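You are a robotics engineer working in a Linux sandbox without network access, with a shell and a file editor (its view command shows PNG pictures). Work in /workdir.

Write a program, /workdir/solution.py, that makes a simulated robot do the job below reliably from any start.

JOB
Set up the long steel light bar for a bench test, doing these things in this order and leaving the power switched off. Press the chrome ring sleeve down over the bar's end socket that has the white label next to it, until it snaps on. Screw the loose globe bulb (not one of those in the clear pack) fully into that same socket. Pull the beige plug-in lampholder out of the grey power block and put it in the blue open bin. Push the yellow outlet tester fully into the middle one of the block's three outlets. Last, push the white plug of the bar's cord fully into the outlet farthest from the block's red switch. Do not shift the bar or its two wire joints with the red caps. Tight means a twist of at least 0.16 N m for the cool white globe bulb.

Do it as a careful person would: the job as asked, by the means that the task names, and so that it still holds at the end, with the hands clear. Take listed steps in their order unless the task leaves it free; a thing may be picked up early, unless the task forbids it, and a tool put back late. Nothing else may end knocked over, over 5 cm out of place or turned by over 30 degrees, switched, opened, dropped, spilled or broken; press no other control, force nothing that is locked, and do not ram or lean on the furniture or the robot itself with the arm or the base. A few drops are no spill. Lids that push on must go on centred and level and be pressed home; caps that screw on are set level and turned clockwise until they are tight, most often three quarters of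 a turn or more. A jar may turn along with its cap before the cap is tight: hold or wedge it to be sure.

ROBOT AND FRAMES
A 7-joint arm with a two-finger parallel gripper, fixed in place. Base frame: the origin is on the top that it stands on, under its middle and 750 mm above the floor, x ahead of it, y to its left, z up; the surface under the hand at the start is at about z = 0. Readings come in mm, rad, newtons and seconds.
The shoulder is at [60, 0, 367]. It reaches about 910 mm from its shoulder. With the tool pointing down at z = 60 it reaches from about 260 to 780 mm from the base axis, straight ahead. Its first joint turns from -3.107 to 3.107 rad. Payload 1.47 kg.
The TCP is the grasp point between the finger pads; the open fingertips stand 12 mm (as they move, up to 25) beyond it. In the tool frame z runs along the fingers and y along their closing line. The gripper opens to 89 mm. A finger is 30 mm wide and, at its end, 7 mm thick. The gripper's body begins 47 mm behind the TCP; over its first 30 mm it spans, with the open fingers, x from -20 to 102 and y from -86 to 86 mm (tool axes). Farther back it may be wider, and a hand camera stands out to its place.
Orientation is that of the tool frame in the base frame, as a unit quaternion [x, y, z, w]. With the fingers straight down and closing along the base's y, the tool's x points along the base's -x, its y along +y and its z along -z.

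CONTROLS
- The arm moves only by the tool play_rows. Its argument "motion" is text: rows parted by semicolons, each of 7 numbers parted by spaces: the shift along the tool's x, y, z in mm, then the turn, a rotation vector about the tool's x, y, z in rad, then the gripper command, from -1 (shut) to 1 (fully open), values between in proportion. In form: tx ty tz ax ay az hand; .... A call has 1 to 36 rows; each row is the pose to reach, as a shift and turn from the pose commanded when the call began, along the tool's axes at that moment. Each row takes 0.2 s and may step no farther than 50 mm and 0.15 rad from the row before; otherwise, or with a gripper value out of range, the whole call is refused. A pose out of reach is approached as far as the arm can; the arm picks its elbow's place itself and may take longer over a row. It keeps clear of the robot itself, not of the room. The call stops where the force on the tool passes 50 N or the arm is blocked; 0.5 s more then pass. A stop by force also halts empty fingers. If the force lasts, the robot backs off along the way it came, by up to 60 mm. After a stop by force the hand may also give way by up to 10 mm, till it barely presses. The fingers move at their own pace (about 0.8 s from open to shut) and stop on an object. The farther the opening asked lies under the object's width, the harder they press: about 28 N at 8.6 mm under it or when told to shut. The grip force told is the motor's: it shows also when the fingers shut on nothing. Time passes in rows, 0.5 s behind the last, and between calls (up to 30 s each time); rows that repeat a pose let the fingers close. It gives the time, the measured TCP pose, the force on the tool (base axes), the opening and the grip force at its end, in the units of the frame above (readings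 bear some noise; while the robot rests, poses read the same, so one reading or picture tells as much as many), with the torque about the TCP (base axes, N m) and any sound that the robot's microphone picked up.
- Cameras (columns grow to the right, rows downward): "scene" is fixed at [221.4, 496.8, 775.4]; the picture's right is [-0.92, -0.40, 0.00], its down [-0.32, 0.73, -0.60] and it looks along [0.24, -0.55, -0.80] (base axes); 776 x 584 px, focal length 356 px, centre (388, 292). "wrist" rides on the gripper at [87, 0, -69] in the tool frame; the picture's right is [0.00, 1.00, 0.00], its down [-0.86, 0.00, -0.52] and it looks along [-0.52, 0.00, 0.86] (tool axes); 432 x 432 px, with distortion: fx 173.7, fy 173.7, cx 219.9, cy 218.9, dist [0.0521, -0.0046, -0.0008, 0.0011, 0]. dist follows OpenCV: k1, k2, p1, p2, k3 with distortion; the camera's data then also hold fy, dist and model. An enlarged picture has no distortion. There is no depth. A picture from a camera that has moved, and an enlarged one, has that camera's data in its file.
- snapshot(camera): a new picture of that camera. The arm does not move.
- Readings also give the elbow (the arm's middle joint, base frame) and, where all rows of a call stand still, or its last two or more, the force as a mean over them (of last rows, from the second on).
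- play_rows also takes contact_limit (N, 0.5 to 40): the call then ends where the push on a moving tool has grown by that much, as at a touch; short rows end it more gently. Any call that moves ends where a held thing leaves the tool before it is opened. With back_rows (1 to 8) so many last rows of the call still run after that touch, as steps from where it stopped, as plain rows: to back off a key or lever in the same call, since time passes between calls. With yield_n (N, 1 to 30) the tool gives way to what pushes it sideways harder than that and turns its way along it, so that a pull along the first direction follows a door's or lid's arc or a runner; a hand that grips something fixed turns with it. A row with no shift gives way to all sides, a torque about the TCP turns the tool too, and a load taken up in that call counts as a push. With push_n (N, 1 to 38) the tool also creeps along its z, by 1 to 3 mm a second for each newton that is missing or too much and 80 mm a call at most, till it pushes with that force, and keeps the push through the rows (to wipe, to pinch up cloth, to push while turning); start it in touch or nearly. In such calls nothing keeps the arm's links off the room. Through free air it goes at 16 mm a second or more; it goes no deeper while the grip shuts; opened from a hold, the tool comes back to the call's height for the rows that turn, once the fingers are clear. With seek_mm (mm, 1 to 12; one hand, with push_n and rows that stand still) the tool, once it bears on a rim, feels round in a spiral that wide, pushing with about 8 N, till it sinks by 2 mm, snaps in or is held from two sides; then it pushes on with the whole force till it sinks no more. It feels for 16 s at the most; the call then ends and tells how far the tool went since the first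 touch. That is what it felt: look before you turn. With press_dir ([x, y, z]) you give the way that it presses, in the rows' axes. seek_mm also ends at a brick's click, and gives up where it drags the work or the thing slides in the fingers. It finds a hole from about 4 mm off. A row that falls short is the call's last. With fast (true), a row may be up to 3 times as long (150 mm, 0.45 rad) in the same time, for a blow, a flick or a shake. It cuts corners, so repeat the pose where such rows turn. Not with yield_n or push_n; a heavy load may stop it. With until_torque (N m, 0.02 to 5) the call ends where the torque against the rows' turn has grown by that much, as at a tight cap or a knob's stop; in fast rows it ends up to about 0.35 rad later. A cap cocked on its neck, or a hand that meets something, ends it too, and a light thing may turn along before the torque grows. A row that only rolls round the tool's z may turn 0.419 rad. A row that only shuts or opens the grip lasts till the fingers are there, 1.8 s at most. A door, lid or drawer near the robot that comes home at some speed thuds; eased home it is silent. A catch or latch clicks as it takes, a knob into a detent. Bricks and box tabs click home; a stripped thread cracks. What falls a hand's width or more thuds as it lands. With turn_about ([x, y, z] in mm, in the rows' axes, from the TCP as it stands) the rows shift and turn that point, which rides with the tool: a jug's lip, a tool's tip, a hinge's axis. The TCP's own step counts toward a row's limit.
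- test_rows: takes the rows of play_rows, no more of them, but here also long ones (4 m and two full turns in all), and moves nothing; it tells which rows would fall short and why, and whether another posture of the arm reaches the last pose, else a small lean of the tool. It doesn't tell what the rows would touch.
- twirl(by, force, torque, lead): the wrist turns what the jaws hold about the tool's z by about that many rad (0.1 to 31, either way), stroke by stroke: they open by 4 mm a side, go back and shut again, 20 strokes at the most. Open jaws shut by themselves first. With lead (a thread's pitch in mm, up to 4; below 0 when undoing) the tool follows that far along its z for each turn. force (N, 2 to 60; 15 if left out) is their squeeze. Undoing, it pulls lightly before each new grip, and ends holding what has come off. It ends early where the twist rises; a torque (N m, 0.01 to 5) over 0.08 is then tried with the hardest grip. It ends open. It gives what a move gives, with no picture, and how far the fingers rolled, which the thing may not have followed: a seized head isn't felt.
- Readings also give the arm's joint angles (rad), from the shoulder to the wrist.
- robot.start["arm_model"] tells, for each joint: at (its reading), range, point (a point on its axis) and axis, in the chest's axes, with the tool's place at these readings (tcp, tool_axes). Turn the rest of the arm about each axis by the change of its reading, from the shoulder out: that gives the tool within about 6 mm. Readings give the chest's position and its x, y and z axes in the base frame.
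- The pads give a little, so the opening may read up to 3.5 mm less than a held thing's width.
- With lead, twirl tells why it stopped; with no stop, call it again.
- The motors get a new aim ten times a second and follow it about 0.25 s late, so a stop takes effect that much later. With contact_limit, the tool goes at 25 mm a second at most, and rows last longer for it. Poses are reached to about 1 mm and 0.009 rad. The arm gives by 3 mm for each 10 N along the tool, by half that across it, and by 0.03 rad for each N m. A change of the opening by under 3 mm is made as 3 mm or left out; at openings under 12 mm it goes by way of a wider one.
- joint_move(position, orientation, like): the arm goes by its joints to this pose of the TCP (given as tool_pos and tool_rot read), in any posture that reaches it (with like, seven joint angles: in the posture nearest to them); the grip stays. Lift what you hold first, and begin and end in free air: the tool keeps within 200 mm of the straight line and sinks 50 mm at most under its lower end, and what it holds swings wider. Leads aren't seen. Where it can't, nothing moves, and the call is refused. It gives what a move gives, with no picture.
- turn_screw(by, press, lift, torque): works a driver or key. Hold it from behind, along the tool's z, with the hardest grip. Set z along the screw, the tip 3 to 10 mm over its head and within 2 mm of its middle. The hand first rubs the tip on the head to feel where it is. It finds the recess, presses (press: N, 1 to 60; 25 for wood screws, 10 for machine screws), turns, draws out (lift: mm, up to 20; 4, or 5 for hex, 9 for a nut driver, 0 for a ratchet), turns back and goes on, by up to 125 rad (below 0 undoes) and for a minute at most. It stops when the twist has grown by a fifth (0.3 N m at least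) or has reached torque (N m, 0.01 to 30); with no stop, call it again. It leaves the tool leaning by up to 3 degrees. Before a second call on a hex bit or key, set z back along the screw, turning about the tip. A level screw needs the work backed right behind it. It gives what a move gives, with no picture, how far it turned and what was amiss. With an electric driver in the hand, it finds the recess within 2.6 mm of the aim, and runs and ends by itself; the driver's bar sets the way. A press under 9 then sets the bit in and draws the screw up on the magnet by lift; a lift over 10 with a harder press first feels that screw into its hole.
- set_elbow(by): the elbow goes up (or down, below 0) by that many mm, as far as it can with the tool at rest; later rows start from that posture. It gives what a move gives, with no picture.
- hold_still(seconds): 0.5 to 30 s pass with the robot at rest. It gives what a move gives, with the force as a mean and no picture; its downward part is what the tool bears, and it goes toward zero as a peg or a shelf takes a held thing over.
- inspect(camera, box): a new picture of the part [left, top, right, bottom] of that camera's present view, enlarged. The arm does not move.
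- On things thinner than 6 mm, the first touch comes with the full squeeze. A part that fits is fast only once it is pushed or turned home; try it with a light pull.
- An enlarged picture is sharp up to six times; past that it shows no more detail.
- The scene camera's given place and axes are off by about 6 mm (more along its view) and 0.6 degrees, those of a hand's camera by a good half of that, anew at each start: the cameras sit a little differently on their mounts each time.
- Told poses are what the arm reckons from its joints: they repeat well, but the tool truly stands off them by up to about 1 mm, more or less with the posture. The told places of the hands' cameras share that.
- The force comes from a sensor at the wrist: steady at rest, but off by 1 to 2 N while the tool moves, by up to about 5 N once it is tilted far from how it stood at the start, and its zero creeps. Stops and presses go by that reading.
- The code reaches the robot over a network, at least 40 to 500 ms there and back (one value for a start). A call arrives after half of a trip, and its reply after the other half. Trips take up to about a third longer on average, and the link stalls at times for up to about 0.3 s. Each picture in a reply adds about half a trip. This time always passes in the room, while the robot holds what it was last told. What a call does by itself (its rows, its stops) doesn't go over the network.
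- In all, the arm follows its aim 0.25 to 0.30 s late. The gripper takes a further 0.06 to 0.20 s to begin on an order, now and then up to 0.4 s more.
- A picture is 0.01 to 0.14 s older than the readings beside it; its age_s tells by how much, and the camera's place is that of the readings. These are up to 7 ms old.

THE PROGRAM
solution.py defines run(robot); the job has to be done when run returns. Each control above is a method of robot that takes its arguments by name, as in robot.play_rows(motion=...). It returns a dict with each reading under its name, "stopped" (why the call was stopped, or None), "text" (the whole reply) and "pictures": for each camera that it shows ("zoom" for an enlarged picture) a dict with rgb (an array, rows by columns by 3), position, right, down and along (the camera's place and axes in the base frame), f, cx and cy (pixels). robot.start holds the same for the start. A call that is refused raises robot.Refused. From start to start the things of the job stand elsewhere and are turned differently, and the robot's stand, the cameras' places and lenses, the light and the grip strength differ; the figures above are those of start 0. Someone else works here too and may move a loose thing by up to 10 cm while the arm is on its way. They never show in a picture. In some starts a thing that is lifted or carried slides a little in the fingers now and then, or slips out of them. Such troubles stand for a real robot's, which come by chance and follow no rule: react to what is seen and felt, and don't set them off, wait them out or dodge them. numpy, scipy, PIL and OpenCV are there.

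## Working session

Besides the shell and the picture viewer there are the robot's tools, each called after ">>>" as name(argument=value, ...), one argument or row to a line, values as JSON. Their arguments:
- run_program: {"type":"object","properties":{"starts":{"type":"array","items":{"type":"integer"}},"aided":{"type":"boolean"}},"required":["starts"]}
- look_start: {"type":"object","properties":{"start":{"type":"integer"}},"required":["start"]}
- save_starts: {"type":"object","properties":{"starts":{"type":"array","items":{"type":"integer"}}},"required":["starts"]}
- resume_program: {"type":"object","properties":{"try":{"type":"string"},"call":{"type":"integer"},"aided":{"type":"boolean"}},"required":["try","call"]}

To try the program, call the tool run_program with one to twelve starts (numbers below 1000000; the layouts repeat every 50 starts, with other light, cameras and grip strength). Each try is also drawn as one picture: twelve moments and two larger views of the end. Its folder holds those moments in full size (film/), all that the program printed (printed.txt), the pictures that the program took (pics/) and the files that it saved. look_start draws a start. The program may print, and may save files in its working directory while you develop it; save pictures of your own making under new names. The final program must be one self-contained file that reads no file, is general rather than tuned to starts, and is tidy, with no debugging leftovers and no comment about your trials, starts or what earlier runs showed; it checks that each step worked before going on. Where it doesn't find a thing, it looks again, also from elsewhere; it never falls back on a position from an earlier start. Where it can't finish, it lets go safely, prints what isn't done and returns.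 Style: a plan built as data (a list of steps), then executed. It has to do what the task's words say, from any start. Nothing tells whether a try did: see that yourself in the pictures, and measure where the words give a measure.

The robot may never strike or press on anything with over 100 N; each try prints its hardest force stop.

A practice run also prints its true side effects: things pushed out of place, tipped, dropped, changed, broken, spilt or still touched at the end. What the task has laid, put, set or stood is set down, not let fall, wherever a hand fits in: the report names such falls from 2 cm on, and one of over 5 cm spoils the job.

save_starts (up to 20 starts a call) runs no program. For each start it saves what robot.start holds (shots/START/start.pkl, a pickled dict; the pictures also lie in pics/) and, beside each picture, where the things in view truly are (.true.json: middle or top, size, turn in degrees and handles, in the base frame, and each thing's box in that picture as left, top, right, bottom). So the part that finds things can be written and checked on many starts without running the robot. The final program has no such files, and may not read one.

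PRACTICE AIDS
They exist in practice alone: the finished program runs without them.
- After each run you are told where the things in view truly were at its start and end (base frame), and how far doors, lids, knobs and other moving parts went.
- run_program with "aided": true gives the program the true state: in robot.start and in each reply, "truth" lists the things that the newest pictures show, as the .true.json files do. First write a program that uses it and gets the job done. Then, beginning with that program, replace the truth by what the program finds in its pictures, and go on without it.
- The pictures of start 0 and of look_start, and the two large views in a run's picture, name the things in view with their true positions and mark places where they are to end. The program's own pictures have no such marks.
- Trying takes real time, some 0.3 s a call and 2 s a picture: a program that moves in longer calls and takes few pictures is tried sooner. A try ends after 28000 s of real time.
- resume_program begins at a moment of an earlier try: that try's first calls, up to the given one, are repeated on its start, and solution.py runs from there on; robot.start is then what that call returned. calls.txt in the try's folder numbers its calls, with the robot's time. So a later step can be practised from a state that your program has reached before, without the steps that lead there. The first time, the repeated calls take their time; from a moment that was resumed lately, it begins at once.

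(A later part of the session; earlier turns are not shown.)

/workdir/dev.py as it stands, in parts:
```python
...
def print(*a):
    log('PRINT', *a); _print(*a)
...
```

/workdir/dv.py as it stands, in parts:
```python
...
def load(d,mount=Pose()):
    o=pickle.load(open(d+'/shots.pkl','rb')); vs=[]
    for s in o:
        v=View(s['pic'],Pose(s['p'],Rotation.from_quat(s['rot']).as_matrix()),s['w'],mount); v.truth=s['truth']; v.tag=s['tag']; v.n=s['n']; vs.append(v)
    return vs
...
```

```bash
cd /workdir && cat src/5_bench*
```

```text
# ---------------------------------------------------------------- looking, taking and laying down

HOVER = 70.0                # how far a thing is lifted to be carried
Hold = namedtuple("Hold", "pose width opening squeeze penalty")     # pose: the tool's, in the thing's frame

# Furniture and clutter as (low corner, high corner, rounding), from the table under the block's origin.
FURNITURE = {
    "wall": ((440, -2000, 0), (900, 2000, 2000), 0),
    "shelf": ((190, -2000, 640), (900, 60, 900), 0),
    "brackets": ((300, -2000, 470), (900, 0, 900), 0),
    "cabinet": ((-400, -1200, 0), (900, -420, 340), 0),
    "mirror": ((335, 205, 0), (900, 1000, 600), 0),
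    "lamp": ((142, 801, 400), (142, 1100, 400), 100),
    "dish": ((265, -45, 0), (435, 125, 42), 0),
    "pen": ((85, -90, 0), (105, 80, 19), 0),
    "screwdriver": ((85, -320, 0), (125, -140, 31), 0),
    "block": ((-31, -250, 0), (31, 79, BLOCK_TOP), 0),
}
LOOKOUTS = [(130, -200), (130, 50), (130, 300), (130, 550), (-130, 570), (-40, 300)]
SPARE_PLACES = [(180, 300), (190, 230), (110, 270), (120, 190), (200, 160), (230, 340), (110, 350), (190, 530)]


def round_holds(height, width, opening, squeeze=0.0, tilts=(0,)):
    """Holds from above for an upright round thing, with the TCP this far over its origin."""
    return [Hold(Pose(height * UP, pointing_down(azimuth, tilt)), width, opening, squeeze, abs(tilt) / 10)
            for tilt in tilts for azimuth in range(0, 360, 20)]


def flat_hold(angle, side, tips, width, opening, roll=0.0, penalty=0.0):
    """A hold across a thing's y, the fingers pointing at an angle from its x toward its z.

    tips is the (x, z) of the fingertips; side puts the camera on one side or the other.
    """
    R = turn([0, 1, 0], -angle)
    pose = Pose((tips[0], 0, tips[1]), axes_from(R[:, 0], side * R[:, 2])).backed(tip_length(width))
    return Hold(Pose(R=turn([1, 0, 0], roll)) @ pose, width, opening, 0.0, penalty)


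def taking(grasp):
    """The tool's way to a grasp and up from it."""
    return [grasp.backed(50).raised(60), grasp.backed(50), grasp, grasp.raised(HOVER)]


def leaving(grasp):
    return taking(grasp)[::-1]


def turned(pose, step=20):
    """A pose in all its turns about the upright."""
    return [Pose(pose.p, turn(UP, yaw) @ pose.R) for yaw in range(0, 360, step)]


def rest_of(thing, pose):
    """Which of its rests a thing is in."""
    return max(thing.rests, key=lambda rest: rest.R[2] @ pose.R[2])


class Bench:
    """The robot at the bench: what it has found there, and how it handles loose things."""

    def __init__(self, robot):
        self.arm = Arm(robot)
        self.eye, self.room = Eye(self.arm), self.arm.room
        self.block = self.floor = self.bar = None
        self.places = {}        # where each loose thing was last seen
        self.load = None        # the thing in the hand,
        self.hold = None        # how it was taken,
        self.held = None        # and its pose in the tool frame

    # Looking

    def go(self, poses):
        """Travels to the best of some (penalty, pose) that the arm finds a way to."""
        self.arm.approach([(cost, [[pose]], pose) for cost, pose in poses], self.arm.width)

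    def overlook(self, azimuth):
        """Brings the hand high over the table, at about this azimuth."""
        below = self.arm.kin.shoulder * (1, 1, 0)
        self.go([(abs(aside) / 15 + out / 60 + lower / 60,
                  Pose(below + (334 + out) * level(azimuth + aside) + (311 - lower) * UP,
                       pointing_down(azimuth + aside, 15)))
                 for aside in (0, 10, -10, 20, -20) for out in (0, 60) for lower in (0, 40, 80, 120)])

    def look_at(self, point, distance, slant=10, swing=0):
        """Brings the camera before a point, slanted from the side that lies `swing` off the far one."""
        if not self.load and self.arm.opening < 50:
            self.arm.grip(60)
        azimuth = azimuth_of(point - self.arm.kin.shoulder) + swing
        self.go([(abs(aside) / 60 + abs(over) / 15 + farther / 30,
                  self.eye.pose_to_see(point, distance + farther, azimuth + aside, slant + over))
                 for aside in range(-150, 181, 30) for over in (0, 10, 20, 30, -15, -30, -45) for farther in (0, 60)])

    def on_bench(self, point):
        x, y, _ = self.floor.local(point)
        return -330 < x < 320 and -420 < y < 720 and self.room.gap_to("stand", point) > 0

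    def note(self, thing, pose):
        """Keeps a thing's place, and keeps the arm clear of it."""
        self.places[thing.name] = pose
        self.room.put(thing.name, pose, *thing.bulk)

    def find(self, thing, near):
        """Where a loose thing lies: sought where it was last seen, or near a point, then everywhere."""
        last = self.places.get(thing.name)
        if last and (pose := self.examine(thing, last.p)):
            return pose
        start = near if last is None else last.p
        lookouts = sorted((self.floor([x, y, 0]) for x, y in LOOKOUTS), key=lambda point: norm(point - start))
        for centre in [start, *lookouts]:
            centre = np.r_[centre[:2], thing.rests[0].p[2]]
            try:
                self.look_at(centre, 300)
            except OutOfReach:
                continue
            views = [self.eye.zoom(centre, 140)] if thing.colour is BRASS else [self.eye.wide()]
            for match in search(thing, views, centre, 280, self.on_bench)[:2]:
                if match.score > 0.6 * thing.least and (pose := self.examine(thing, match.pose.p)):
                    return pose
        raise Trouble(f"the {thing.name} is not to be found")

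    def examine(self, thing, point):
        """A close look from above at what may be the thing; gives its pose or None."""
        for _ in range(2):
            try:
                self.look_at(point, 130 + 1.5 * thing.radius, slant=0)
            except OutOfReach:
                break
            best = best_of(search(thing, [self.eye.zoom(point, thing.radius + 25)], point, 20, self.on_bench))
            if best.score < thing.least:
                break
            if norm((best.pose.p - point)[:2]) < 22:
                self.note(thing, best.pose)
                return best.pose
            point = best.pose.p
        return None

    def track(self, thing, pose):
        """The thing's exact pose if it still lies about there, else None."""
        twist = 0 if thing.colour is None else 8
        view = self.eye.zoom(pose.p, thing.radius + 5)
        best = fit(thing.outline, [view], pose, (4, 4, 0, 0, 0, twist), 1.5, keep=2)[0]
        if best.score < thing.least:
            return None
        self.note(thing, best.pose)
        return best.pose

    def stands_in(self, thing, seat):
        """Whether a thing that was let go or lost over a seat is seen to stand in it."""
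        last = self.places.get(thing.name)
        if self.load or last is None or norm((last.p - seat.p)[:2]) > 25:
            return False
        self.look_at(seat.p, 190, slant=30)
        best = fit(thing.outline, [self.eye.zoom(seat.p, thing.radius + 15)], seat.raised(7), (3, 3, 9, 0, 0, 0), 1.5)[0]
        if best.score > 0.7 * thing.least:
            self.note(thing, best.pose)
        return best.score > 0.7 * thing.least

    # Taking

    def pick(self, thing, holds, then=lambda grasp: []):
        """Goes to a thing at its noted place and shuts the fingers on it, in the best of some holds.

        `then` gives the poses that the tool has to reach after the lift.
        """
        arm, pose = self.arm, self.places[thing.name]
        options = [(hold.penalty, [taking(pose @ hold.pose) + then(pose @ hold.pose)], hold) for hold in holds]
        self.hold = hold = arm.approach(options, holds[0].opening, skip=[thing.name])
        arm.grip(hold.opening)
        for stop in 0, 1:
            arm.line(taking(pose @ hold.pose)[stop])
            pose = self.track(thing, pose)
            if pose is None:
                raise Moved(f"the {thing.name} is no longer where it was")
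        way = taking(pose @ hold.pose)
        arm.settle(way[1])
        if arm.line(way[2], stride=8, touch=5) and norm(arm.pose.p - way[2].p) > 3:
            arm.line(way[1])
            raise Moved(f"the fingers met something on the way to the {thing.name}")
        if abs(arm.grip(hold.squeeze) - hold.width) > 4:
            arm.grip(hold.opening)
            arm.line(way[1])
            raise Moved(f"the fingers did not shut on the {thing.name}")
        self.room.remove(thing.name)
        self.load, self.hold = thing, hold._replace(width=arm.width)
        self.held = hold.pose.inverse().moved((pose.p - (arm.pose @ hold.pose.inverse()).p) @ arm.pose.R * (1, 0, 1))

    def still_held(self):
        """Tells whether the thing is still in the hand; if not, notes where it was lost."""
        if self.load and self.arm.width < self.hold.width - 4:
            below = (self.arm.pose @ self.held).p * (1, 1, 0)
            self.places[self.load.name], self.load = self.load.rests[0].moved(below), None
        return self.load is not None

    def check_hold(self):
        name = self.load.name
        if not self.still_held():
            raise Trouble(f"the {name} slipped out of the fingers")

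    def lift(self, height=HOVER):
        self.arm.line(self.arm.pose.raised(height), stride=20)
        self.check_hold()

    def follow_slide(self):
        """Looks at the held thing, and takes into account how it has slid in the fingers."""
        thing, tool = self.load, self.arm.pose
        view = self.eye.zoom(tool(self.held.p), thing.radius + 5)
        view.clear[:] = 1       # what lies between the fingers is never hidden by them
        upright, across = axes_from(-UP, np.cross(UP, tool.R[:, 1])), 0 if thing.colour is None else 8
        straight, tipped = (fit(thing.outline, [view], tool @ self.held, (across, 1, 10, 0, tip, 0), 1.5, axes=upright)[0]
                            for tip in (0, 15))
        best = tipped if tipped.score > 1.2 * straight.score else straight
        if best.score < 0.8 * thing.least:
            raise BadHold(f"the {thing.name} does not sit well in the fingers")
        now = tool.inverse() @ best.pose
        now.p[1] = self.held.p[1]
        if best is tipped or norm(now.p - self.held.p) > 2:
            self.held = now

    # Laying down

    def tool_for(self, pose):
        """The tool's pose that puts the held thing in this pose."""
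        return pose @ self.held.inverse()

    def tow(self, way):
        """Takes the held thing along straight lines through some poses of the tool."""
        for pose in way:
            stopped = self.arm.line(pose, stride=15)
            self.check_hold()
            if stopped:
                raise Trouble(f"the {self.load.name} is caught on something")

    def carry(self, targets, then=lambda pose: [], skip=()):
        """Takes the held thing over the best of some (penalty, pose), and gives that pose.

        `then` gives further ways of the tool that have to be open with the thing there.
        """
        options = [(cost, [leaving(self.tool_for(pose)), *then(pose)], pose) for cost, pose in targets]
        try:
            return self.arm.approach(options, self.hold.opening, skip)
        finally:
            self.check_hold()

    def line_up(self, pose, height):
        """Holds the thing exactly this far over a pose."""
        self.arm.line(self.tool_for(pose).raised(height + 10), stride=20, touch=4)
        self.check_hold()
        self.follow_slide()
        self.arm.line(self.tool_for(pose).raised(height), stride=10, touch=3)
        self.arm.settle(self.tool_for(pose).raised(height))

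    def touch_down(self, pose, force=2.5, beyond=10):
        """Lowers the thing till it bears; gives how far over the pose that is."""
        tool = self.tool_for(pose)
        self.arm.line(tool.raised(-beyond), stride=2, touch=force)
        self.check_hold()
        return self.arm.pose.p[2] - tool.p[2]

    def slide_over(self, pose):
        """Brings the thing over a pose at its present height."""
        tool = self.tool_for(pose)
        self.arm.settle(Pose(np.r_[tool.p[:2], self.arm.pose.p[2]], tool.R))

    def sink_into(self, seat, play):
        """Lowers the thing onto a round seat, and tries a little aside for as long as it bears on the rim."""
        lowest = np.inf
        for shift in [0, *(size * level(azimuth) for size in (play, 2 * play) for azimuth in range(0, 720, 144))]:
            self.slide_over(seat.moved(shift))
            height = self.touch_down(seat.moved(shift), force=3)
            if height < 5:
                return
            if height < lowest - 3:
                seat, lowest = seat.moved(shift), height
            self.arm.nudge(5 * UP)
        raise BadHold(f"the {self.load.name} keeps catching on the socket's rim")

    def let_go(self):
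        """Opens the fingers and draws them back and up; gives the pose that the thing was left in."""
        arm, pose = self.arm, self.arm.pose @ self.held
        arm.grip(self.hold.opening)
        self.note(self.load, pose)
        self.load = None
        for stop in leaving(arm.pose)[2:]:
            arm.line(stop, stride=25)
        return pose

    def set_down(self, pose):
        """Lowers the held thing to a pose on the table and leaves it there."""
        thing = self.load
        self.arm.line(self.tool_for(pose).raised(20), stride=20, touch=4)
        self.touch_down(pose)
        left = self.let_go()
        self.note(thing, Pose(np.r_[left.p[:2], pose.p[2]], pose.R))

    def spare_poses(self, rest):
        """Poses in a rest on the free part of the table, as (penalty, pose)."""
        places = [self.floor([x, y, 0]) for x, y in SPARE_PLACES]
        free = [place for place in places if self.room.gaps(place[None], skip=["table"])[0] > 55]
        return [(i / 5, pose) for i, place in enumerate(free) for pose in turned(rest.moved(place), 30)]

    def lay(self, rest, next_holds=()):
        """Sets the held thing down on a free place, so that one can take it in the next hold."""
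        def retaking(pose):
            return [taking(pose @ hold.pose) for hold in next_holds[:1]]

        self.set_down(self.carry(self.spare_poses(rest), retaking))
```

```bash
cd /workdir && cat src/6_job*
```

```text
# ---------------------------------------------------------------- the job

def tester_hold(angle, tips, roll=0.0, side=-1, penalty=0.0):
    """A hold of the tester; rolled by a quarter turn, it goes across its thinner way."""
    width = 27 if 45 < roll % 180 < 135 else 31
    return flat_hold(angle, side, tips, width, width + 22, roll, penalty)


def moving_holds(angle, tips, roll=0.0):
    """Holds of the tester from above, tilted by more or less."""
    return [tester_hold(angle + tilt, tips, roll + lean, side, abs(tilt) / 15 + abs(lean) / 4)
            for tilt in (0, 15, -15, 30, -30) for side in (1, -1) for lean in (0, 15, -15)]


def in_outlet(y, front, facing):
    """The pose, in the block's frame, of a thing whose point `front` is pushed home onto an outlet."""
    return Pose((0, y, 0), axes_from(np.array([facing, 0.0, 0.0]), -UP)) @ Pose(-np.array(front))


SLEEVE_HOLDS = round_holds(11, 49.5, 66, tilts=(0, 10, 20, 30))
BULB_HOLDS = round_holds(5, 76.5, FULL_OPENING, squeeze=70)
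LAMPHOLDER_HOLDS = round_holds(-11, 35, 52, tilts=(0, 10, -10, 20, -20, 30, -30))
BULB_PITCH = 3.6
BULB_TWIST = 0.26           # N m; well over what counts as tight

# What goes into an outlet has to be taken aslant, and the tester from lying label down. For each way
# that such a thing may lie: the holds that bring it on, how it then lies (None: it is ready to
# go in), and holds that only move it to where the arm can reach those.
TESTER_TURNS = {
    LABEL_DOWN: ([tester_hold(29, (-4, -1.5))], None, moving_holds(-90, (-12, -3), 180)),
    ON_ITS_END: ([tester_hold(123, (-16, -1.5))], LABEL_DOWN, moving_holds(180, (-16, 0))),
    **{rest: ([tester_hold(-147, (-16, 1.5), roll)], ON_ITS_END, moving_holds(-90, (-12, -3), roll))
       for rest, roll in ((LABEL_UP, 0), (ON_ONE_SIDE, -90), (ON_OTHER_SIDE, 90))},
}
PLUG_FROM_ABOVE = [flat_hold(-90, side, (0, abs(roll) / 3 - 5), 23, 31, roll, abs(roll) / 8 + (side < 0))
                   for side in (1, -1) for roll in (0, 8, -8, 16, -16, 24, -24)]
PLUG_TURNS = {PLUG.rests[0]: ([flat_hold(-31, 1, (4.5, 9.5), 23, 34)], None, PLUG_FROM_ABOVE)}

# seat: its pose when home, in the block's frame; prongs: their length; back: how far that lies
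# behind its origin; opening: that of the fingers as they come down on its back.
Insert = namedtuple("Insert", "thing turns seat prongs back opening")
TESTER_INSERT = Insert(TESTER, TESTER_TURNS, in_outlet(0, (17.5, 0, -2.5), -1), 18.5, 36, 0)
PLUG_INSERT = Insert(PLUG, PLUG_TURNS, in_outlet(OUTLET_PITCH, (9, 0, 0), 1), 16, 25, 30)

# The cord runs under the two wires and round their caps, so it has to be drawn out low and from
# slack. Its ways are given as (x, y, heading) in the bar's frame.
PLUG_CROSSING = [(-148, 113, 34), (-80, 91, 74), (10, 81, 84), (90, 80, 70), (165, 72, 58)]
CORD_LOOP = [(-178, 156, 92), (-166, 200, 84), (-154, 244, 79), (-138, 288, 73), (-120, 331, 69), (-110, 381, 66),
             (-105, 431, 66)]
CORD_SLACK = 320.0
CORD_WIDTH = 4.9


class Job(Bench):
    """The steps of the job. Each raises Trouble unless it has seen or felt that it worked."""

    def __init__(self, robot):
        super().__init__(robot)
        self.blows = 0          # pushes made on the sleeve
        self.screwed = 0.0      # rad that the bulb has been turned by
        self.pulled = False     # whether the lampholder has left its outlet
        self.slack = 0.0        # how much cord has been paid out

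    # Getting to know the bench

    def survey(self):
        """Finds the block and the bar from high above."""
        views = []
        self.room.put("things", Pose(), (150, -900, 0), (900, 900, 130))
        self.room.put("shelf", Pose(), (400, -900, 640), (900, 250, 900))
        self.arm.line(self.arm.pose.raised(min(0.0, 260 - self.arm.pose.p[2])))
        sweep = [-50, 10, 65] if azimuth_of(self.arm.pose.p) < 10 else [65, 10, -50]
        for azimuth in [*sweep, 90, 40, -20, -80]:
            try:
                self.overlook(azimuth)
            except OutOfReach:
                continue
            views.append(self.eye.wide())
            if len(views) >= 3 and (block := search_block(views)).score > 0.35:
                self.set_block(block.pose)
                if (bar := search_bar(views, self.on_bench)).score > 0.25:
                    self.set_bar(bar.pose)
                    return self.room.put("things", self.floor, (90, -420, 0), (320, 720, 100))
        raise Trouble("the power block and the light bar are not both to be found")

    def set_block(self, pose):
        self.block, self.floor = pose, standing(*pose.p[:2], 0, pose.yaw)
        for name, solid in FURNITURE.items():
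            self.room.put(name, self.floor, *solid)
        self.note(LAMPHOLDER, LAMPHOLDER.rests[0].moved(self.floor([0, -OUTLET_PITCH, 0])))

    def set_bar(self, pose):
        self.bar = pose
        self.room.put("bar", pose, (-53, -23.5, -RIM_HEIGHT), (53, 460, 20 - RIM_HEIGHT))
        self.room.put("socket", pose, (-8, -8, -RIM_HEIGHT), (8, 8, -10), 10)
        self.room.put("other sockets", pose, (-10, 137, -RIM_HEIGHT), (10, 440, -10), 10)

    def by_bar(self, x, y, height=0.0):
        """A point given in the bar's frame, at a height over the table."""
        return self.bar([x, y, height - RIM_HEIGHT])

    def learn_mount(self):
        """Looks at the two free outlets from five sides, which fixes their place and the camera's mount."""
        middle, views, poses = self.block([0, OUTLET_PITCH / 2, 0]), [], []
        for distance, slant, swing in (260, 20, 0), (190, 30, 70), (170, 10, 0), (190, 30, -70), (260, 35, 130):
            try:
                self.look_at(middle, distance, slant, swing)
            except OutOfReach:
                continue
            view = self.eye.zoom(middle, 60)
            match = fit(OUTLETS, [view], poses[-1] if poses else self.block, (12, 12, 2, 0, 0, 2), 1.5)[0]
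            if match.score > 0.4:
                views.append(view), poses.append(match.pose)
        if len(views) < 3:
            raise Trouble("the outlets are not clearly seen")
        self.eye.mount, block = calibrate(OUTLETS, views, poses, BLOCK_TOP)
        self.set_block(block)

    def find_loose_things(self):
        """Finds what stands about, so that the hand can go low round it."""
        self.find(BIN, self.floor([200, -30, 0]))
        self.find(TESTER, self.floor([100, 150, 0]))
        self.find(BULB, self.by_bar(120, -120))
        self.room.remove("things")

    def find_socket(self):
        """The exact place of the labelled socket, from close above."""
        self.look_at(self.bar.p, 190)
        match = fit(SOCKET, [self.eye.zoom(self.bar.p, 45)], self.bar, (15, 15, 0, 0, 0, 0), 1.5)[0]
        if match.score < 0.3:
            raise Trouble("the socket is not clearly seen")
        self.set_bar(match.pose)

    def fetch(self, thing, holds, near, then=lambda grasp: []):
        """Finds a thing and takes hold of it, following it if it is moved meanwhile."""
        for _ in range(4):
            self.find(thing, near)
            try:
                return self.pick(thing, holds, then)
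            except Moved as trouble:
                print(f"Looking again: {trouble}.")
                across = self.hold.pose.R[:, 1]
                holds = [hold._replace(penalty=hold.penalty + abs(hold.pose.R[:, 1] @ across)) for hold in holds]
        raise Trouble(f"the {thing.name} could not be taken")

    # The sleeve and the bulb

    def press_sleeve(self):
        arm = self.arm
        if self.stands_in(SLEEVE, Pose(self.bar.p + 2.5 * UP)):
            self.pick(SLEEVE, SLEEVE_HOLDS)
            self.lift()
        elif not self.load:
            self.find_socket()
            self.fetch(SLEEVE, SLEEVE_HOLDS, self.bar.p)
            self.lift()
        seat = self.carry([(0, pose) for pose in turned(Pose(self.bar.p + 2.5 * UP))], skip=["socket", "bar"])
        self.line_up(seat, 26)
        arm.listen()
        self.sink_into(seat, 1.5)
        if not arm.heard("snap"):
            # The snap takes more force than the fingers can keep up, so the push is a brisk one.
            run_up, follow = (50, 24) if self.blows else (16, 20)
            self.blows += 1
            arm.line(arm.pose.raised(run_up), stride=10)
            self.check_hold()
            arm.nudge(-(run_up + follow) * UP, fast=run_up + follow > 50)
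        if not arm.heard("snap"):
            raise BadHold("the sleeve did not snap on")
        self.let_go()
        self.note(SLEEVE, seat)

    def set_bulb(self):
        if self.stands_in(BULB, Pose(self.bar.p + 40 * UP)):
            return
        if not self.load:
            self.find_socket()
            self.fetch(BULB, BULB_HOLDS, self.bar.p)
            self.lift()
        seat = self.carry([(0, pose) for pose in turned(Pose(self.bar.p + 44.5 * UP))])
        self.line_up(seat, 25)
        self.sink_into(seat, 2)
        self.arm.nudge(-UP)
        self.screw(min(2.5, 2.7 - self.arm.q[6]), 0.2, until_torque=0.1)
        self.let_go()

    def tighten_bulb(self):
        arm = self.arm
        centre = np.r_[self.bar.p[:2], self.places[BULB.name].p[2]]
        grasps = turned(Pose(centre + 5 * UP, pointing_down(0)))
        arm.grip(FULL_OPENING)
        grasp = arm.approach([(0, [taking(grasp)], grasp) for grasp in grasps], FULL_OPENING, [BULB.name])
        arm.line(grasp, stride=10, touch=5)
        for _ in range(10):
            self.roll(-1.8 - arm.q[6], 0.4)
            arm.settle(Pose(centre + 5 * UP, pointing_down(arm.pose.yaw)))
            arm.grip(70)
            idle, before = arm.moment[2], self.screwed
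            arm.nudge(-0.8 * UP)
            stopped = self.screw(3.6, 0.12, until_torque=0.1)
            while stopped and arm.q[6] < 2.8 and abs(arm.moment[2] - idle) < BULB_TWIST:
                self.screw(0.05, 0.05)
            centre[2] -= (self.screwed - before) * BULB_PITCH / (2 * np.pi)
            self.note(BULB, Pose(centre))
            twist = abs(arm.moment[2] - idle)
            arm.grip(FULL_OPENING)
            if twist >= BULB_TWIST:
                break
        else:
            raise Trouble("the bulb does not get tight")
        arm.line(arm.pose.raised(100), stride=25)

    def roll(self, angle, stride, lead=0.0, **options):
        """Turns the tool about its own axis by so many rad, going down a thread of this lead."""
        angles = np.linspace(0, angle, int(abs(angle) / stride - 1e-6) + 2)[1:]
        return self.arm.play([(0, 0, a * lead / (2 * np.pi), 0, 0, a) for a in angles], **options)

    def screw(self, angle, stride, **options):
        """Turns the bulb down its thread; tells whether that was stopped."""
        before = self.arm.q[6]
        stopped = self.roll(angle, stride, BULB_PITCH, **options)
        self.screwed += self.arm.q[6] - before
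        return stopped

    # The lampholder

    def bin_lampholder(self):
        arm = self.arm
        place = self.find(BIN, self.floor([200, -30, 0]))
        if not self.load:
            self.pull_lampholder()
        tools = [(abs(aside) / 20, Pose(place.p - 25 * UP, pointing_down(place.yaw + flip + aside)))
                 for flip in (0, 180) for aside in (0, 15, -15)]
        seat = self.carry([(cost, tool @ self.held) for cost, tool in tools], skip=[BIN.name])
        if self.track(BIN, place) is None:
            raise Trouble("the bin has moved")
        arm.line(self.tool_for(seat).raised(20), stride=10, touch=4)
        if self.touch_down(seat, beyond=20) > 20:
            raise Trouble("the lampholder met the bin's rim")
        self.let_go()

    def pull_lampholder(self):
        arm = self.arm
        self.pick(LAMPHOLDER, LAMPHOLDER_HOLDS)
        arm.listen()
        arm.line(arm.pose.raised(40), stride=20)
        self.pulled = arm.heard("pop")
        if not self.pulled:
            self.load = None
            raise Trouble("the lampholder did not come out")
        self.lift(40)

    # The tester and the plug

    def plug_in(self, insert):
        seat = self.block @ insert.seat
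        if not self.stands_in(insert.thing, seat):
            if not self.load:
                self.make_ready(insert.thing, insert.turns)
            self.carry([(0, seat)], skip=["block"])
            self.start_in_outlet(insert)
        self.press_home(insert)

    def make_ready(self, thing, turns):
        """Takes and lays down a thing till it can be lifted in the hold from which it goes in."""
        for _ in range(12):
            rest = rest_of(thing, self.find(thing, self.floor([150, 250, 0])))
            holds, goal, moving = turns[rest]
            try:
                try:
                    self.pick(thing, holds)
                except OutOfReach:
                    goal = rest
                    self.pick(thing, moving)
            except Moved as trouble:
                print(f"Looking again: {trouble}.")
                continue
            self.lift()
            if goal is None:
                return
            self.lay(goal, turns[goal][0])
        raise Trouble(f"the {thing.name} could not be taken in the right hold")

    def start_in_outlet(self, insert):
        """Puts the held thing's prongs into an outlet, far enough for it to stand there."""
        arm, seat = self.arm, self.block @ insert.seat
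        self.line_up(seat, insert.prongs + 6)
        arm.listen()
        for shift in 0, 4, -4:
            aim = seat.moved(shift * self.block.R[:, 0])
            self.slide_over(aim)
            height = self.touch_down(aim, force=3, beyond=0)
            if height > insert.prongs - 4:
                touched = arm.pose.p[2]
                arm.play(np.zeros((3, 6)), push_n=10, seek_mm=4, press_dir=(-UP @ arm.pose.R).tolist())
                height += arm.pose.p[2] - touched
            if height <= insert.prongs - 4:
                arm.press(13)
                arm.add_load(-0.8)
                return self.let_go()
            arm.line(arm.pose.raised(6), stride=6)
        raise BadHold(f"the {self.load.name} did not find the slots")

    def press_home(self, insert):
        """Presses with the fingertips on the back of a thing that stands in an outlet till it snaps in."""
        arm, seat = self.arm, self.block @ insert.seat
        if not arm.heard("snap"):
            back = seat([-insert.back, 0, 0])
            clearance = self.places[insert.thing.name].p[2] - seat.p[2] + 4
            options = []
            for azimuth, tilt in grid(range(0, 360, 90), (0, 8, -8, 16, -16, 24, -24)):
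                tool = Pose(back, pointing_down(self.block.yaw + azimuth, tilt)).backed(tip_length(0))
                if insert.opening == 0:
                    tool = tool.moved(15 * np.sign(tool.R[2, 0]) * tool.R[:, 0] * (tilt != 0))
                if insert.opening == 0 or azimuth % 180:
                    play = tool.moved(-15 * level(azimuth_of(tool.p)))
                    options.append((abs(tilt) / 16, [[tool.raised(70), tool, play]], tool))
            arm.grip(insert.opening)
            tool = arm.approach(options, insert.opening, [insert.thing.name])
            arm.settle(tool.raised(70))
            arm.line(tool.raised(clearance), stride=10, touch=4)
            arm.grip(0)
            arm.line(tool.raised(-3), stride=2, touch=3)
            arm.press(37)
            if not arm.heard("snap") and not arm.reply["stopped"]:
                arm.add_load(0.6)
            arm.add_load(-1)
            arm.grip(insert.opening)
            arm.line(tool.raised(70), stride=15)
        if not arm.heard("snap"):
            raise Trouble(f"the {insert.thing.name} did not snap in")
        self.note(insert.thing, seat)
        arm.listen()

    # The cord

    def cross_bar(self):
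        """Takes the plug low over the bar, to the side from which the cord can be drawn out."""
        def crossing(grasp):
            flip = 180 * (grasp.R[:, 0] @ self.places[PLUG.name].R[:, 0] < 0)
            ahead = [stop for stop in PLUG_CROSSING[:-1] if stop[0] > self.bar.local(grasp.p)[0] + 20]
            return [self.arm.leant(self.by_bar(x, y, 33), pointing_down(self.bar.yaw + heading + flip))
                    for x, y, heading in [*ahead, PLUG_CROSSING[-1]]]

        if not self.load:
            self.fetch(PLUG, PLUG_FROM_ABOVE, self.by_bar(-195, 135), crossing)
            self.lift(25)
        self.tow(crossing(self.arm.pose))
        carried = self.arm.pose @ self.held
        self.set_down(Pose(np.r_[carried.p[:2], PLUG.rests[0].p[2]], carried.R))

    def pay_out(self):
        """Carries the cord's far strand out beyond the red caps, so that the plug draws on slack and not on them."""
        arm = self.arm
        while self.slack < CORD_SLACK - 50:
            self.look_at(self.by_bar(-175, 90), 240, slant=0)
            view = self.eye.zoom(self.by_bar(-175, 90), 110)
            options = []
            for y in 40, 65, 90, 115:
                guess = Pose(self.by_bar(-185, y), turn(UP, 10) @ self.bar.R)
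                strand = fit(CORD, [view], guess, (50, 0, 0, 0, 0, 35), 2, axes=self.bar.R)[0]
                if strand.score > 0.35 and self.room.gap_to("stand", strand.pose.p) > 25:
                    options += self.cord_ways(strand.pose, abs(y - 55) / 40)
            grasp, way = arm.approach(options, 36)
            arm.grip(36)
            arm.line(grasp.raised(15), stride=20)
            arm.line(grasp.raised(-6), stride=2, touch=3)
            arm.nudge(0.7 * UP)
            arm.grip(0)
            for pose in [arm.pose.raised(20), *way, way[-1].raised(-24)]:
                before = arm.pose.p
                if abs(arm.width - CORD_WIDTH) > 2.5 or arm.line(pose, stride=15):
                    arm.grip(36)
                    raise Trouble("the cord is not in the fingers")
                self.slack += norm((arm.pose.p - before)[:2])
            arm.grip(36)
            arm.line(arm.pose.raised(100), stride=25)

    def cord_ways(self, strand, penalty):
        """Options for taking the cord at a place and carrying it along its loop; the more slack, the better."""
        arm, options = self.arm, []
        for flip in 0, 180:
            R = pointing_down(strand.yaw + 90 + flip)
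            grasp = arm.leant(strand.p, R, R[:, 1])
            way = []
            for x, y, heading in CORD_LOOP:
                way.append(arm.leant(self.by_bar(x, y, 32), pointing_down(self.bar.yaw + heading + flip)))
                missing = CORD_SLACK - self.slack - norm((way[-1].p - grasp.p)[:2])
                path = [grasp.raised(80), grasp, *way, way[-1].raised(-24), way[-1].raised(76)]
                if missing > -30:
                    options.append((penalty + abs(missing) / 40, [path], (grasp, list(way))))
        return options

    # Ending, and getting out of trouble

    def stand_clear(self):
        self.arm.grip(60)
        self.overlook(0)

    def recover(self, afresh):
        """After trouble: brings the hand up; to begin afresh, lays down what it holds."""
        arm = self.arm
        del arm.refused[:-2]
        if not self.still_held():
            arm.line(arm.pose.raised(max(0.0, 170 - arm.pose.p[2])), stride=15)
            return
        arm.line(arm.pose.raised(max(0.0, 110 - (arm.pose @ self.held).p[2])), stride=10)
        if self.load is TESTER or afresh and self.load is not LAMPHOLDER:
            self.lay(rest_of(self.load, self.places[self.load.name]))


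Step = namedtuple("Step", "title action tries")


def build_plan(job):
    return [
        Step("find the power block and the light bar", job.survey, 2),
        Step("measure the outlets", job.learn_mount, 2),
        Step("find the bin, the tester and the bulb", job.find_loose_things, 2),
        Step("press the sleeve onto the labelled socket", job.press_sleeve, 6),
        Step("set the bulb in that socket", job.set_bulb, 6),
        Step("screw the bulb tight", job.tighten_bulb, 3),
        Step("move the lampholder from the block to the bin", job.bin_lampholder, 6),
        Step("push the tester into the middle outlet", partial(job.plug_in, TESTER_INSERT), 8),
        Step("bring the plug across the bar", job.cross_bar, 5),
        Step("pay out slack cord", job.pay_out, 5),
        Step("push the plug into the outlet farthest from the switch", partial(job.plug_in, PLUG_INSERT), 8),
        Step("take the hand away", job.stand_clear, 2),
    ]


def carry_out(job, step):
    """Does a step, with its further tries; tells whether it is done."""
    for attempt in range(step.tries):
        try:
            step.action()
            return True
        except Trouble as trouble:
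            print(f"While trying to {step.title}: {trouble}.")
            afresh = isinstance(trouble, BadHold) or attempt % 3 == 2
        try:
            job.recover(afresh)
        except Trouble as trouble:
            print(f"While clearing up: {trouble}.")
    return False


def run(robot):
    job = Job(robot)
    plan = build_plan(job)
    for index, step in enumerate(plan):
        if not carry_out(job, step):
            print("Not done:", "; ".join(left.title for left in plan[index:]))
            return
    print("The job is done.")
```

```bash
cd /workdir && cat dev.py; cat lg2.sh lg.sh build.sh; cat off.py res.py; ls runs | tail -12; ls runs/058_start5
```

```text
# ================================================================ development only
import pickle as _pickle, time as _time, traceback as _tb, base64 as _b64, zlib as _zlib
np.set_printoptions(precision=1, suppress=True, linewidth=220)
_LOG = open('log.txt', 'w'); _SHOTS = []; _T0 = _time.process_time(); _print = print
SCENE = True; RESUME = None; FIRST = 0; LAST = 99; _STATES = {}
def log(*a):
    _LOG.write(' '.join(str(x) for x in a) + '\n'); _LOG.flush()
def print(*a):
    log('PRINT', *a); _print(*a)
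def _caller():
    return '>'.join(f.name for f in _tb.extract_stack()[:-2] if f.name not in ('<module>', 'run', '_run', 'call', 'play', 'wrap', '<lambda>', 'view_of', 'carry_out', '_carry', '_fs2', '_sh2') and 'solution' in f.filename)[-70:]
class Recorder:
    def __init__(s, robot):
        s._r = robot; s.start = robot.start; s.Refused = robot.Refused; s.n = 0; s.last = robot.start; s.truth = None
    def __getattr__(s, name):
        def call(**kw):
            s.n += 1
            try: r = getattr(s._r, name)(**kw)
            except s.Refused as e:
                log('#%d' % s.n, name, 'REFUSED', e, _caller(), kw.get('like')); raise
            known = ('time', 'tool_', 'contact_force', 'moment', 'gripper_w', 'finger_f', 'joint angles', 'elbow', 'joints allow', 'chest', 'truth', 'mean force', 'stops so far', 'picture', 'zoom', 'wrist')
            extra = [l[:150] for l in r['text'].split('\n') if l and not l.startswith(known)]
            if name in ('inspect', 'snapshot'):
                pic = list(r['pictures'].values())[-1]; s.truth = r.get('truth')
                _SHOTS.append(dict(n=s.n, tag=_caller(), pic=pic, p=s.last['tool_pos'], rot=s.last['tool_rot'], w=s.last['gripper_width'], truth=r.get('truth'), fits=[], mount=(_JOB[0].eye.mount.p, _JOB[0].eye.mount.R)))
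                log('#%d' % s.n, 'pic', len(_SHOTS) - 1, _caller())
                caps = [(t['name'][:5], t['centre'][:2]) for t in r.get('truth') or [] if ('splice' in t['name'] or 'vanity' in t['name']) and 'centre' in t]
                ref = dict(white=(-67, 630), black=(-54.5, 656), vanit=(17, 664))
                if caps and _JOB[0].bar is not None and _STATES and max(_STATES) >= 8: log('   CAPS', *sorted('%s %s' % (n, (np.array(c) - (_JOB[0].block.p[:2] / 5).round() * 5 - ref[n]).astype(int).tolist()) for n, c in caps))
            elif 'tool_pos' in r:
                s.last = r
                log('#%d' % s.n, name[:5], _caller(), 't%.0f' % r['time'], np.array(r['tool_pos']), 'F', np.array(r['contact_force']), 'M', r['moment'], 'w', r['gripper_width'], 'q', np.round(r['joint angles'], 2).tolist(), extra or '')
            else: log('#%d' % s.n, name, r['text'])
            return r
        return call
_NAMES = dict(SLEEVE='chrome socket sleeve', BULB='cool white globe bulb', LAMPHOLDER='plug-in lampholder', BIN='parts bin', TESTER='outlet tester', PLUG='extension cord plug', SOCKET='fourth lampholder', OUTLETS='middle bench outlet')
def _oname(o):
    for k, v in globals().items():
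        if k.isupper() and (v is o or getattr(v, 'outline', None) is o): return k
def _report(name, m):
    if m.pose is None: return log('   SEE', name, 'none')
    _SHOTS[-1]['fits'].append((name, m.pose.p, m.pose.R, m.score))
    t = [(x['centre'], x.get('yaw'), x.get('tilt')) for x in _JOB[0].arm.robot.truth or [] if x['name'] == _NAMES.get(name) and 'centre' in x]
    log('   SEE', name, '%.2f' % m.score, m.pose.p, 'yaw %.0f' % m.pose.yaw, 'up', np.round(m.pose.R[2], 2).tolist(), 'TRUE %s' % t if t else '')
_fit = fit; _search = search; _JOB = [None]
def fit(outline, *a, **k):
    r = _fit(outline, *a, **k)
    if not _tb.extract_stack()[-2].name.startswith(('search', '<listcomp>')): _report(_oname(outline), r[0])
    return r
def search(thing, *a, **k):
    t = _time.process_time(); r = _search(thing, *a, **k)
    for m in r[:2] or [Match(None, 0)]: _report(_oname(thing.outline), m)
    if _time.process_time() - t > 3: log('   slow search %.0f' % (_time.process_time() - t))
    return r
_choose = Arm.choose
def _ch(self, options, *a, **k):
    t = _time.process_time()
    try: return _choose(self, options, *a, **k)
    finally:
        if _time.process_time() - t > 3: log('   slow choose %.0f' % (_time.process_time() - t), len(options))
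Arm.choose = _ch
def _enc(v):
    if isinstance(v, Pose): return ('Pose', v.p, v.R)
    if isinstance(v, dict): return {k: _enc(x) for k, x in v.items()}
    if type(v) in (tuple, list): return type(v)(_enc(x) for x in v)
    return v
def _dec(v):
    if isinstance(v, tuple) and len(v) == 3 and isinstance(v[0], str) and v[0] == 'Pose': return Pose(v[1], v[2])
    if isinstance(v, dict): return {k: _dec(x) for k, x in v.items()}
    if type(v) in (tuple, list): return type(v)(_dec(x) for x in v)
    return v
_carry = carry_out; _Job = Job; _plan = build_plan
def carry_out(job, step):
    i = [s.title for s in _plan(job)].index(step.title)
    if not FIRST <= i <= LAST: return True
    rec = job.arm.robot
    st = {k: v for k, v in rec.start.items() if k not in ('truth', 'pictures')}
    st['pictures'] = {k: {**p, 'rgb': None} for k, p in rec.start['pictures'].items()}
    _STATES[i] = dict(n=rec.n, start=st, job=_enc({k: v for k, v in vars(job).items() if k not in ('arm', 'eye', 'room', 'load', 'hold', 'held', 'seeming')}), solids=_enc(job.room.solids), mount=_enc(job.eye.mount), opening=job.arm.opening)
    log('STEP', i, step.title, 'after call', rec.n)
    r = _carry(job, step)
    if i == 5: log('NOTE screwed %.1f' % job.screwed)
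    if i == 10 and SCENE and r:
        job.look_at(job.by_bar(-75, 205), 300); job.eye.wide()
    return r
def Job(robot):
    if RESUME:
        S = _pickle.loads(_zlib.decompress(_b64.b64decode(RESUME))); now = robot.start
        for p in S['start']['pictures'].values(): p['rgb'] = np.zeros((432, 432, 3), np.uint8)
        robot.start = S['start']; robot.n = S['n']
    job = _JOB[0] = _Job(robot)
    if RESUME:
        vars(job).update(_dec(S['job'])); job.room.solids.update(_dec(S['solids'])); job.eye.mount = _dec(S['mount']); job.arm.opening = S['opening']; job.arm.take(now); job.arm.aim = job.arm.pose
        for k in set(job.room.solids) - set(S['solids']): job.room.remove(k)
    return job
_run = run
def run(robot):
    try: _run(Recorder(robot))
    except Exception: print(_tb.format_exc())
    finally:
        log('CPU', _time.process_time() - _T0); _pickle.dump(_SHOTS, open('shots.pkl', 'wb')); _pickle.dump(_STATES, open('states.pkl', 'wb'))
_fs = Bench.follow_slide
_OFF = dict(sleeve=(0, 0, -11), bulb=(0, 0, -11.5), tester=(1.5, 0, 0), plug=(0, 0, 0), lampholder=(0, 0, -28))
def _fs2(self):
    h = self.held; name = self.load.name
    try: _fs(self)
    finally:
        tool = self.arm.pose; t = [x for x in self.arm.robot.truth or [] if x['name'] == _NAMES[name.upper()] and 'centre' in x]
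        log('   HELD', name, 'world error of new held', t and np.array(t[0]['centre']) - tool(self.held(_OFF[name])), 'tilt', t and t[0].get('tilt'), 'SLID %s deg %.1f' % (tool.R @ (self.held.p - h.p), self.held.angle_to(h)) if h is not self.held else '')
Bench.follow_slide = _fs2
#!/bin/bash
# lg2.sh RUN FROMSTEP TOSTEP PATTERN
awk "/STEP $2 /,/STEP $3 /" runs/$1/log.txt | grep -E "${4:-.}" | sed -E "s/ M \[[^]]*\]//; s/ q \[[^]]*\]//; s/play_ //; s/ up \[0.0, 0.0, 1.0\]//; s/: the force on the tool changed by as much.*/ touch/; s/; the commanded pose.*//; s/\.0([],)])/\1/g; s/  +/ /g" | cut -c1-${W:-150}
#!/bin/bash
# lg.sh RUN [pattern] : compact log
for d in runs/$1*; do echo "== $d"; grep -E "${2:-STEP|PRINT|SEE|slow|REFUSED|heard|stopped|CPU|leant}" $d/log.txt | sed -E "s/ up \[0.0, 0.0, 1.0\]//; s/ M \[[^]]*\]//; s/; the commanded pose.*//; s/\.0([],)])/\1/g" | cut -c1-${W:-200}; done
#!/bin/bash
# build.sh final | dev | exp
cd /workdir
case $1 in
 final) cat src/*.py > solution.py;;
 dev) cat src/*.py dev.py > solution.py; [ -f hooks.py ] && cat hooks.py >> solution.py;;
 exp) cat src/*.py exp.py dev.py > solution.py; [ -f hooks.py ] && cat hooks.py >> solution.py;;
esac
cat src/*.py > lib.py
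python -m py_compile solution.py && wc -l solution.py
# offline Job rebuilt from a saved step state
import pickle,glob,time,numpy as np
from lib import *
np.set_printoptions(precision=2,suppress=True,linewidth=200)
def _dec(v):
    if isinstance(v, tuple) and len(v) == 3 and isinstance(v[0], str) and v[0] == 'Pose': return Pose(v[1], v[2])
    if isinstance(v, dict): return {k: _dec(x) for k, x in v.items()}
    if type(v) in (tuple, list): return type(v)(_dec(x) for x in v)
    return v
class R: Refused=RuntimeError
def job(run,step):
    S=pickle.load(open(sorted(glob.glob('runs/'+run+'*'))[0]+'/states.pkl','rb'))[step]
    for p in S['start']['pictures'].values(): p['rgb']=np.zeros((432,432,3),np.uint8)
    r=R(); r.start=S['start']; j=Job(r); vars(j).update(_dec(S['job'])); j.room.solids.clear(); j.room.solids.update(_dec(S['solids'])); j.eye.mount=_dec(S['mount']); return j
def why(j,path,opening,skip=()):
    a=j.arm
    for p in path:
        gs={n:a.hand_gap(p,opening,[m for m in j.room.solids if m not in (n,'table')]) for n in j.room.solids if n not in (*skip,'table')}
        n=min(gs,key=gs.get); qs=a.kin.postures(p)
        print(p.p,'wrist %.0f'%norm(p.backed(247).p-a.kin.shoulder),n,'%.0f'%gs[n],[(q.round(1).tolist(),round(a.link_gap(q,skip))) for q in qs[:2]])
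# res.py RUNDIR STEP [LAST]  -> hooks.py
import sys,pickle,zlib,base64,glob
d=sorted(glob.glob('runs/'+sys.argv[1]+'*'))[0]; i=int(sys.argv[2]); S=pickle.load(open(d+'/states.pkl','rb'))[i]
open('hooks.py','w').write('RESUME=%r\nFIRST=%d\nLAST=%s\n'%(base64.b64encode(zlib.compress(pickle.dumps(S))),i,sys.argv[3] if len(sys.argv)>3 else 99))
print(d,'call',S['n'])
056_start16
056_start2
056_start9
057_start0
058_start1
058_start2
058_start3
058_start4
058_start5
058_start6
058_start7
058_start8
calls.txt
film
film.png
log.txt
pics
printed.txt
shots.pkl
solution.py
states.pkl
```

```bash
cd /workdir && for s in 1 2 3 4 5 6 7 8; do echo "== $s"; grep -h "CAPS" runs/058_start$s/log.txt | cut -c1-150; done
```

```text
== 1
   CAPS black [1, 1] white [0, 0]
   CAPS black [1, 1] white [0, 0]
   CAPS black [1, 1] white [0, 0]
   CAPS black [1, 1] white [0, 0]
   CAPS black [0, 1] white [2, 1]
   CAPS vanit [0, 2]
   CAPS vanit [0, 2]
   CAPS vanit [0, 2]
   CAPS vanit [0, 2]
   CAPS black [-26, -27]
== 2
   CAPS black [1, 1] white [0, 0]
   CAPS black [1, 1] white [0, 0]
   CAPS black [1, 1] white [0, 0]
   CAPS black [1, 1] white [0, 0]
   CAPS white [3, 0]
   CAPS white [3, 0]
   CAPS vanit [1, 0]
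   CAPS vanit [1, 0]
   CAPS vanit [1, 0]
   CAPS vanit [1, 0]
== 3
   CAPS black [1, 1] white [0, 0]
   CAPS black [1, 1] white [0, 0]
   CAPS black [1, 1] white [0, 0]
   CAPS black [1, 1] white [0, 0]
   CAPS black [0, 1] white [1, 0]
== 4
   CAPS black [1, 1] white [0, 0]
   CAPS black [1, 1] white [0, 0]
   CAPS black [1, 1] white [0, 0]
   CAPS black [1, 1] white [0, 0]
   CAPS white [3, 0]
   CAPS white [3, 0]
   CAPS vanit [0, 0]
   CAPS vanit [0, 0]
   CAPS vanit [0, 0]
   CAPS vanit [0, 0]
   CAPS black [0, -97] white [10, -87]
== 5
== 6
   CAPS black [1, 1] white [0, 0]
   CAPS black [1, 1] white [0, 0]
   CAPS black [1, 1] white [0, 0]
   CAPS black [1, 1] white [0, 0]
   CAPS black [0, 1] white [1, 0]
   CAPS vanit [0, 1]
   CAPS vanit [0, 1]
   CAPS vanit [0, 1]
   CAPS vanit [0, 1]
   CAPS black [-18, -92] vanit [0, 1] white [1, -81]
== 7
   CAPS black [1, 1] white [0, 0]
   CAPS black [1, 1] white [0, 0]
   CAPS black [1, 1] white [0, 0]
   CAPS black [1, 1] white [0, 0]
   CAPS black [1, 1] white [0, 0]
   CAPS black [1, 1] white [0, 0]
== 8
   CAPS black [1, 0] white [0, 0]
   CAPS black [1, 0] white [0, 0]
   CAPS black [1, 0] white [0, 0]
   CAPS black [1, 0] white [0, 0]
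   CAPS black [0, 0] white [2, 0]
   CAPS vanit [0, 0]
   CAPS vanit [0, 0]
   CAPS vanit [0, 0]
   CAPS vanit [0, 0]
   CAPS black [-10, -15] white [1, -10]
```

```bash
cd /workdir && cat sp.py; python - <<'E'
import pickle
for s in (1,4,6,8):
    S=pickle.load(open(f'runs/058_start{s}/shots.pkl','rb'))
    print(s,len(S),S[-1]['tag'])
    for t in S[-1]['truth']: print('   ',t['name'],t.get('centre'),t.get('yaw'),t.get('size'))
E
```

```text
import pickle,sys,glob,cv2,numpy as np,lib
from dv import *
# sp.py RUNGLOB idx|all cols size [raw]
d=sys.argv[1]; ds=(glob.glob('runs/'+d) or sorted(glob.glob('runs/'+d+'*'))) if d!='-' else [sorted(glob.glob('runs/*'))[-1]]
cols=int(sys.argv[3]); sz=int(sys.argv[4]) if len(sys.argv)>4 else 432
ims=[]
for d in ds:
    o=pickle.load(open(d+'/shots.pkl','rb'))
    a=sys.argv[2]
    idx=range(len(o)) if a=='all' else range(*[int(v) for v in a.split(':')]) if a[0].isdigit() and ':' in a else [int(i) for i in a.split(',')] if a[-1].isdigit() else [i for i,s in enumerate(o) if re.search(a,s['tag'])]
    for i in idx:
        if i>=len(o): continue
        s=o[i]; v=View(s['pic'],Pose(s['p'],Rotation.from_quat(s['rot']).as_matrix()),s['w'],Pose(*s.get('mount',())))
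        items=[(getattr(getattr(lib,n),'outline',getattr(lib,n)),Pose(p,R)) for n,p,R,sc in s.get('fits',[])[:2]] if len(sys.argv)<6 else []
        if s['pic']['rgb'].shape[0]!=s['pic']['rgb'].shape[1]: im=cv2.resize(np.ascontiguousarray(gam(s['pic']['rgb'])[...,::-1]),(sz*4//3,sz),interpolation=cv2.INTER_AREA)
        else: im=overlay(v,items,sz,False)
        cv2.putText(im,'%s:%d %s'%(d.split('start')[1],i,' '.join('%.2f'%f[3] for f in s.get('fits',[])[:2])),(3,14),0,.5,(0,255,255)); ims.append(im)
sheet(ims,cols)
1 54 wide
    fourth lampholder [269.0, 205.0, 17.0] None None
    plug-in lampholder [466.0, -396.0, 33.0] -35.0 [35.0, 35.0, 57.0]
    parts bin None 175.0 [91.0, 151.0]
    outlet tester [236.0, -245.0, 59.0] -90.0 [32.0, 27.0, 72.0]
    middle bench outlet [240.0, -245.0, 31.0] -90.0 [36.0, 36.0, 18.0]
    extension cord plug [239.0, -195.0, 49.0] -90.0 [23.0, 15.0, 50.0]
    left bench outlet [240.0, -195.0, 31.0] -90.0 [36.0, 36.0, 18.0]
    white lead [238.0, 359.0, 35.0] None None
    black lead [233.0, 350.0, 35.0] None None
    wire nut [159.0, 375.0, 16.0] -140.0 [14.0, 14.0, 24.0]
    black wire splice [159.0, 384.0, 7.0] -110.0 [6.0, 3.0, 27.0]
    wire nut [149.0, 388.0, 7.0] -110.0 [14.0, 14.0, 24.0]
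    third lampholder [258.0, 349.0, 17.0] None None
    live cord tail [187.0, 330.0, 3.0] None None
    green ground screw [238.0, 444.0, 3.0] -86.0 [9.0, 8.0, 6.0]
    neutral cord tail [179.0, 320.0, 5.0] None None
4 58 wide
    fourth lampholder [280.0, 602.0, 17.0] None None
    plug-in lampholder [466.0, -24.0, 22.0] -98.0 [35.0, 35.0, 57.0]
    parts bin None -12.0 [91.0, 151.0]
    outlet tester [237.0, 155.0, 60.0] -90.0 [32.0, 27.0, 72.0]
    middle bench outlet [240.0, 155.0, 31.0] -90.0 [36.0, 36.0, 18.0]
    extension cord plug [240.0, 205.0, 49.0] -90.0 [23.0, 15.0, 50.0]
    left bench outlet [240.0, 205.0, 31.0] -90.0 [36.0, 36.0, 18.0]
    black lead [250.0, 736.0, 34.0] None None
    white lead [245.0, 739.0, 29.0] None None
    black wire splice [185.0, 714.0, 8.0] -86.0 [6.0, 3.0, 27.0]
    wire nut [174.0, 712.0, 7.0] -86.0 [14.0, 14.0, 24.0]
    white wire splice [183.0, 698.0, 8.0] -95.0 [6.0, 3.0, 27.0]
    wire nut [172.0, 699.0, 7.0] -95.0 [14.0, 14.0, 24.0]
    third lampholder [265.0, 747.0, 17.0] None None
    live cord tail [214.0, 672.0, 11.0] None None
    neutral cord tail [205.0, 667.0, 8.0] None None
6 57 wide
    fourth lampholder [279.0, 254.0, 17.0] None None
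    plug-in lampholder [471.0, -340.0, 33.0] -32.0 [35.0, 35.0, 57.0]
    parts bin None 179.0 [91.0, 151.0]
    outlet tester [237.0, -195.0, 60.0] -90.0 [32.0, 27.0, 72.0]
    middle bench outlet [240.0, -195.0, 31.0] -90.0 [36.0, 36.0, 18.0]
    extension cord plug [239.0, -145.0, 49.0] -90.0 [23.0, 15.0, 50.0]
    left bench outlet [240.0, -145.0, 31.0] -90.0 [36.0, 36.0, 18.0]
    black lead [241.0, 386.0, 32.0] None None
    white lead [242.0, 391.0, 29.0] None None
    third lampholder [264.0, 398.0, 17.0] None None
    black wire splice [167.0, 369.0, 7.0] -82.0 [6.0, 3.0, 27.0]
    wire nut [156.0, 367.0, 7.0] -82.0 [14.0, 14.0, 24.0]
    green ground screw [242.0, 492.0, 3.0] -84.0 [9.0, 8.0, 6.0]
    white wire splice [174.0, 354.0, 8.0] -96.0 [6.0, 3.0, 27.0]
    wire nut [163.0, 355.0, 7.0] -96.0 [14.0, 14.0, 24.0]
    vanity light bar [257.0, 470.0, 10.0] -84.0 [482.0, 106.0, 20.0]
8 110 wide
    fourth lampholder [280.0, 253.0, 17.0] None None
    plug-in lampholder [450.0, -217.0, 33.0] -31.0 [35.0, 35.0, 57.0]
    parts bin None 179.0 [91.0, 151.0]
    outlet tester [237.0, -195.0, 59.0] -90.0 [32.0, 27.0, 72.0]
    middle bench outlet [240.0, -195.0, 31.0] -90.0 [36.0, 36.0, 18.0]
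    extension cord plug [240.0, -145.0, 49.0] -89.0 [23.0, 15.0, 50.0]
    left bench outlet [240.0, -145.0, 31.0] -90.0 [36.0, 36.0, 18.0]
    white lead [245.0, 411.0, 33.0] None None
    black lead [243.0, 402.0, 35.0] None None
    wire nut [168.0, 434.0, 9.0] -143.0 [14.0, 14.0, 24.0]
    white wire splice [174.0, 425.0, 9.0] -143.0 [6.0, 3.0, 27.0]
    black wire splice [175.0, 446.0, 7.0] -122.0 [6.0, 3.0, 27.0]
    wire nut [166.0, 452.0, 7.0] -122.0 [14.0, 14.0, 24.0]
    live cord tail [194.0, 388.0, 3.0] None None
    third lampholder [265.0, 397.0, 17.0] None None
    neutral cord tail [184.0, 377.0, 3.0] None None
```

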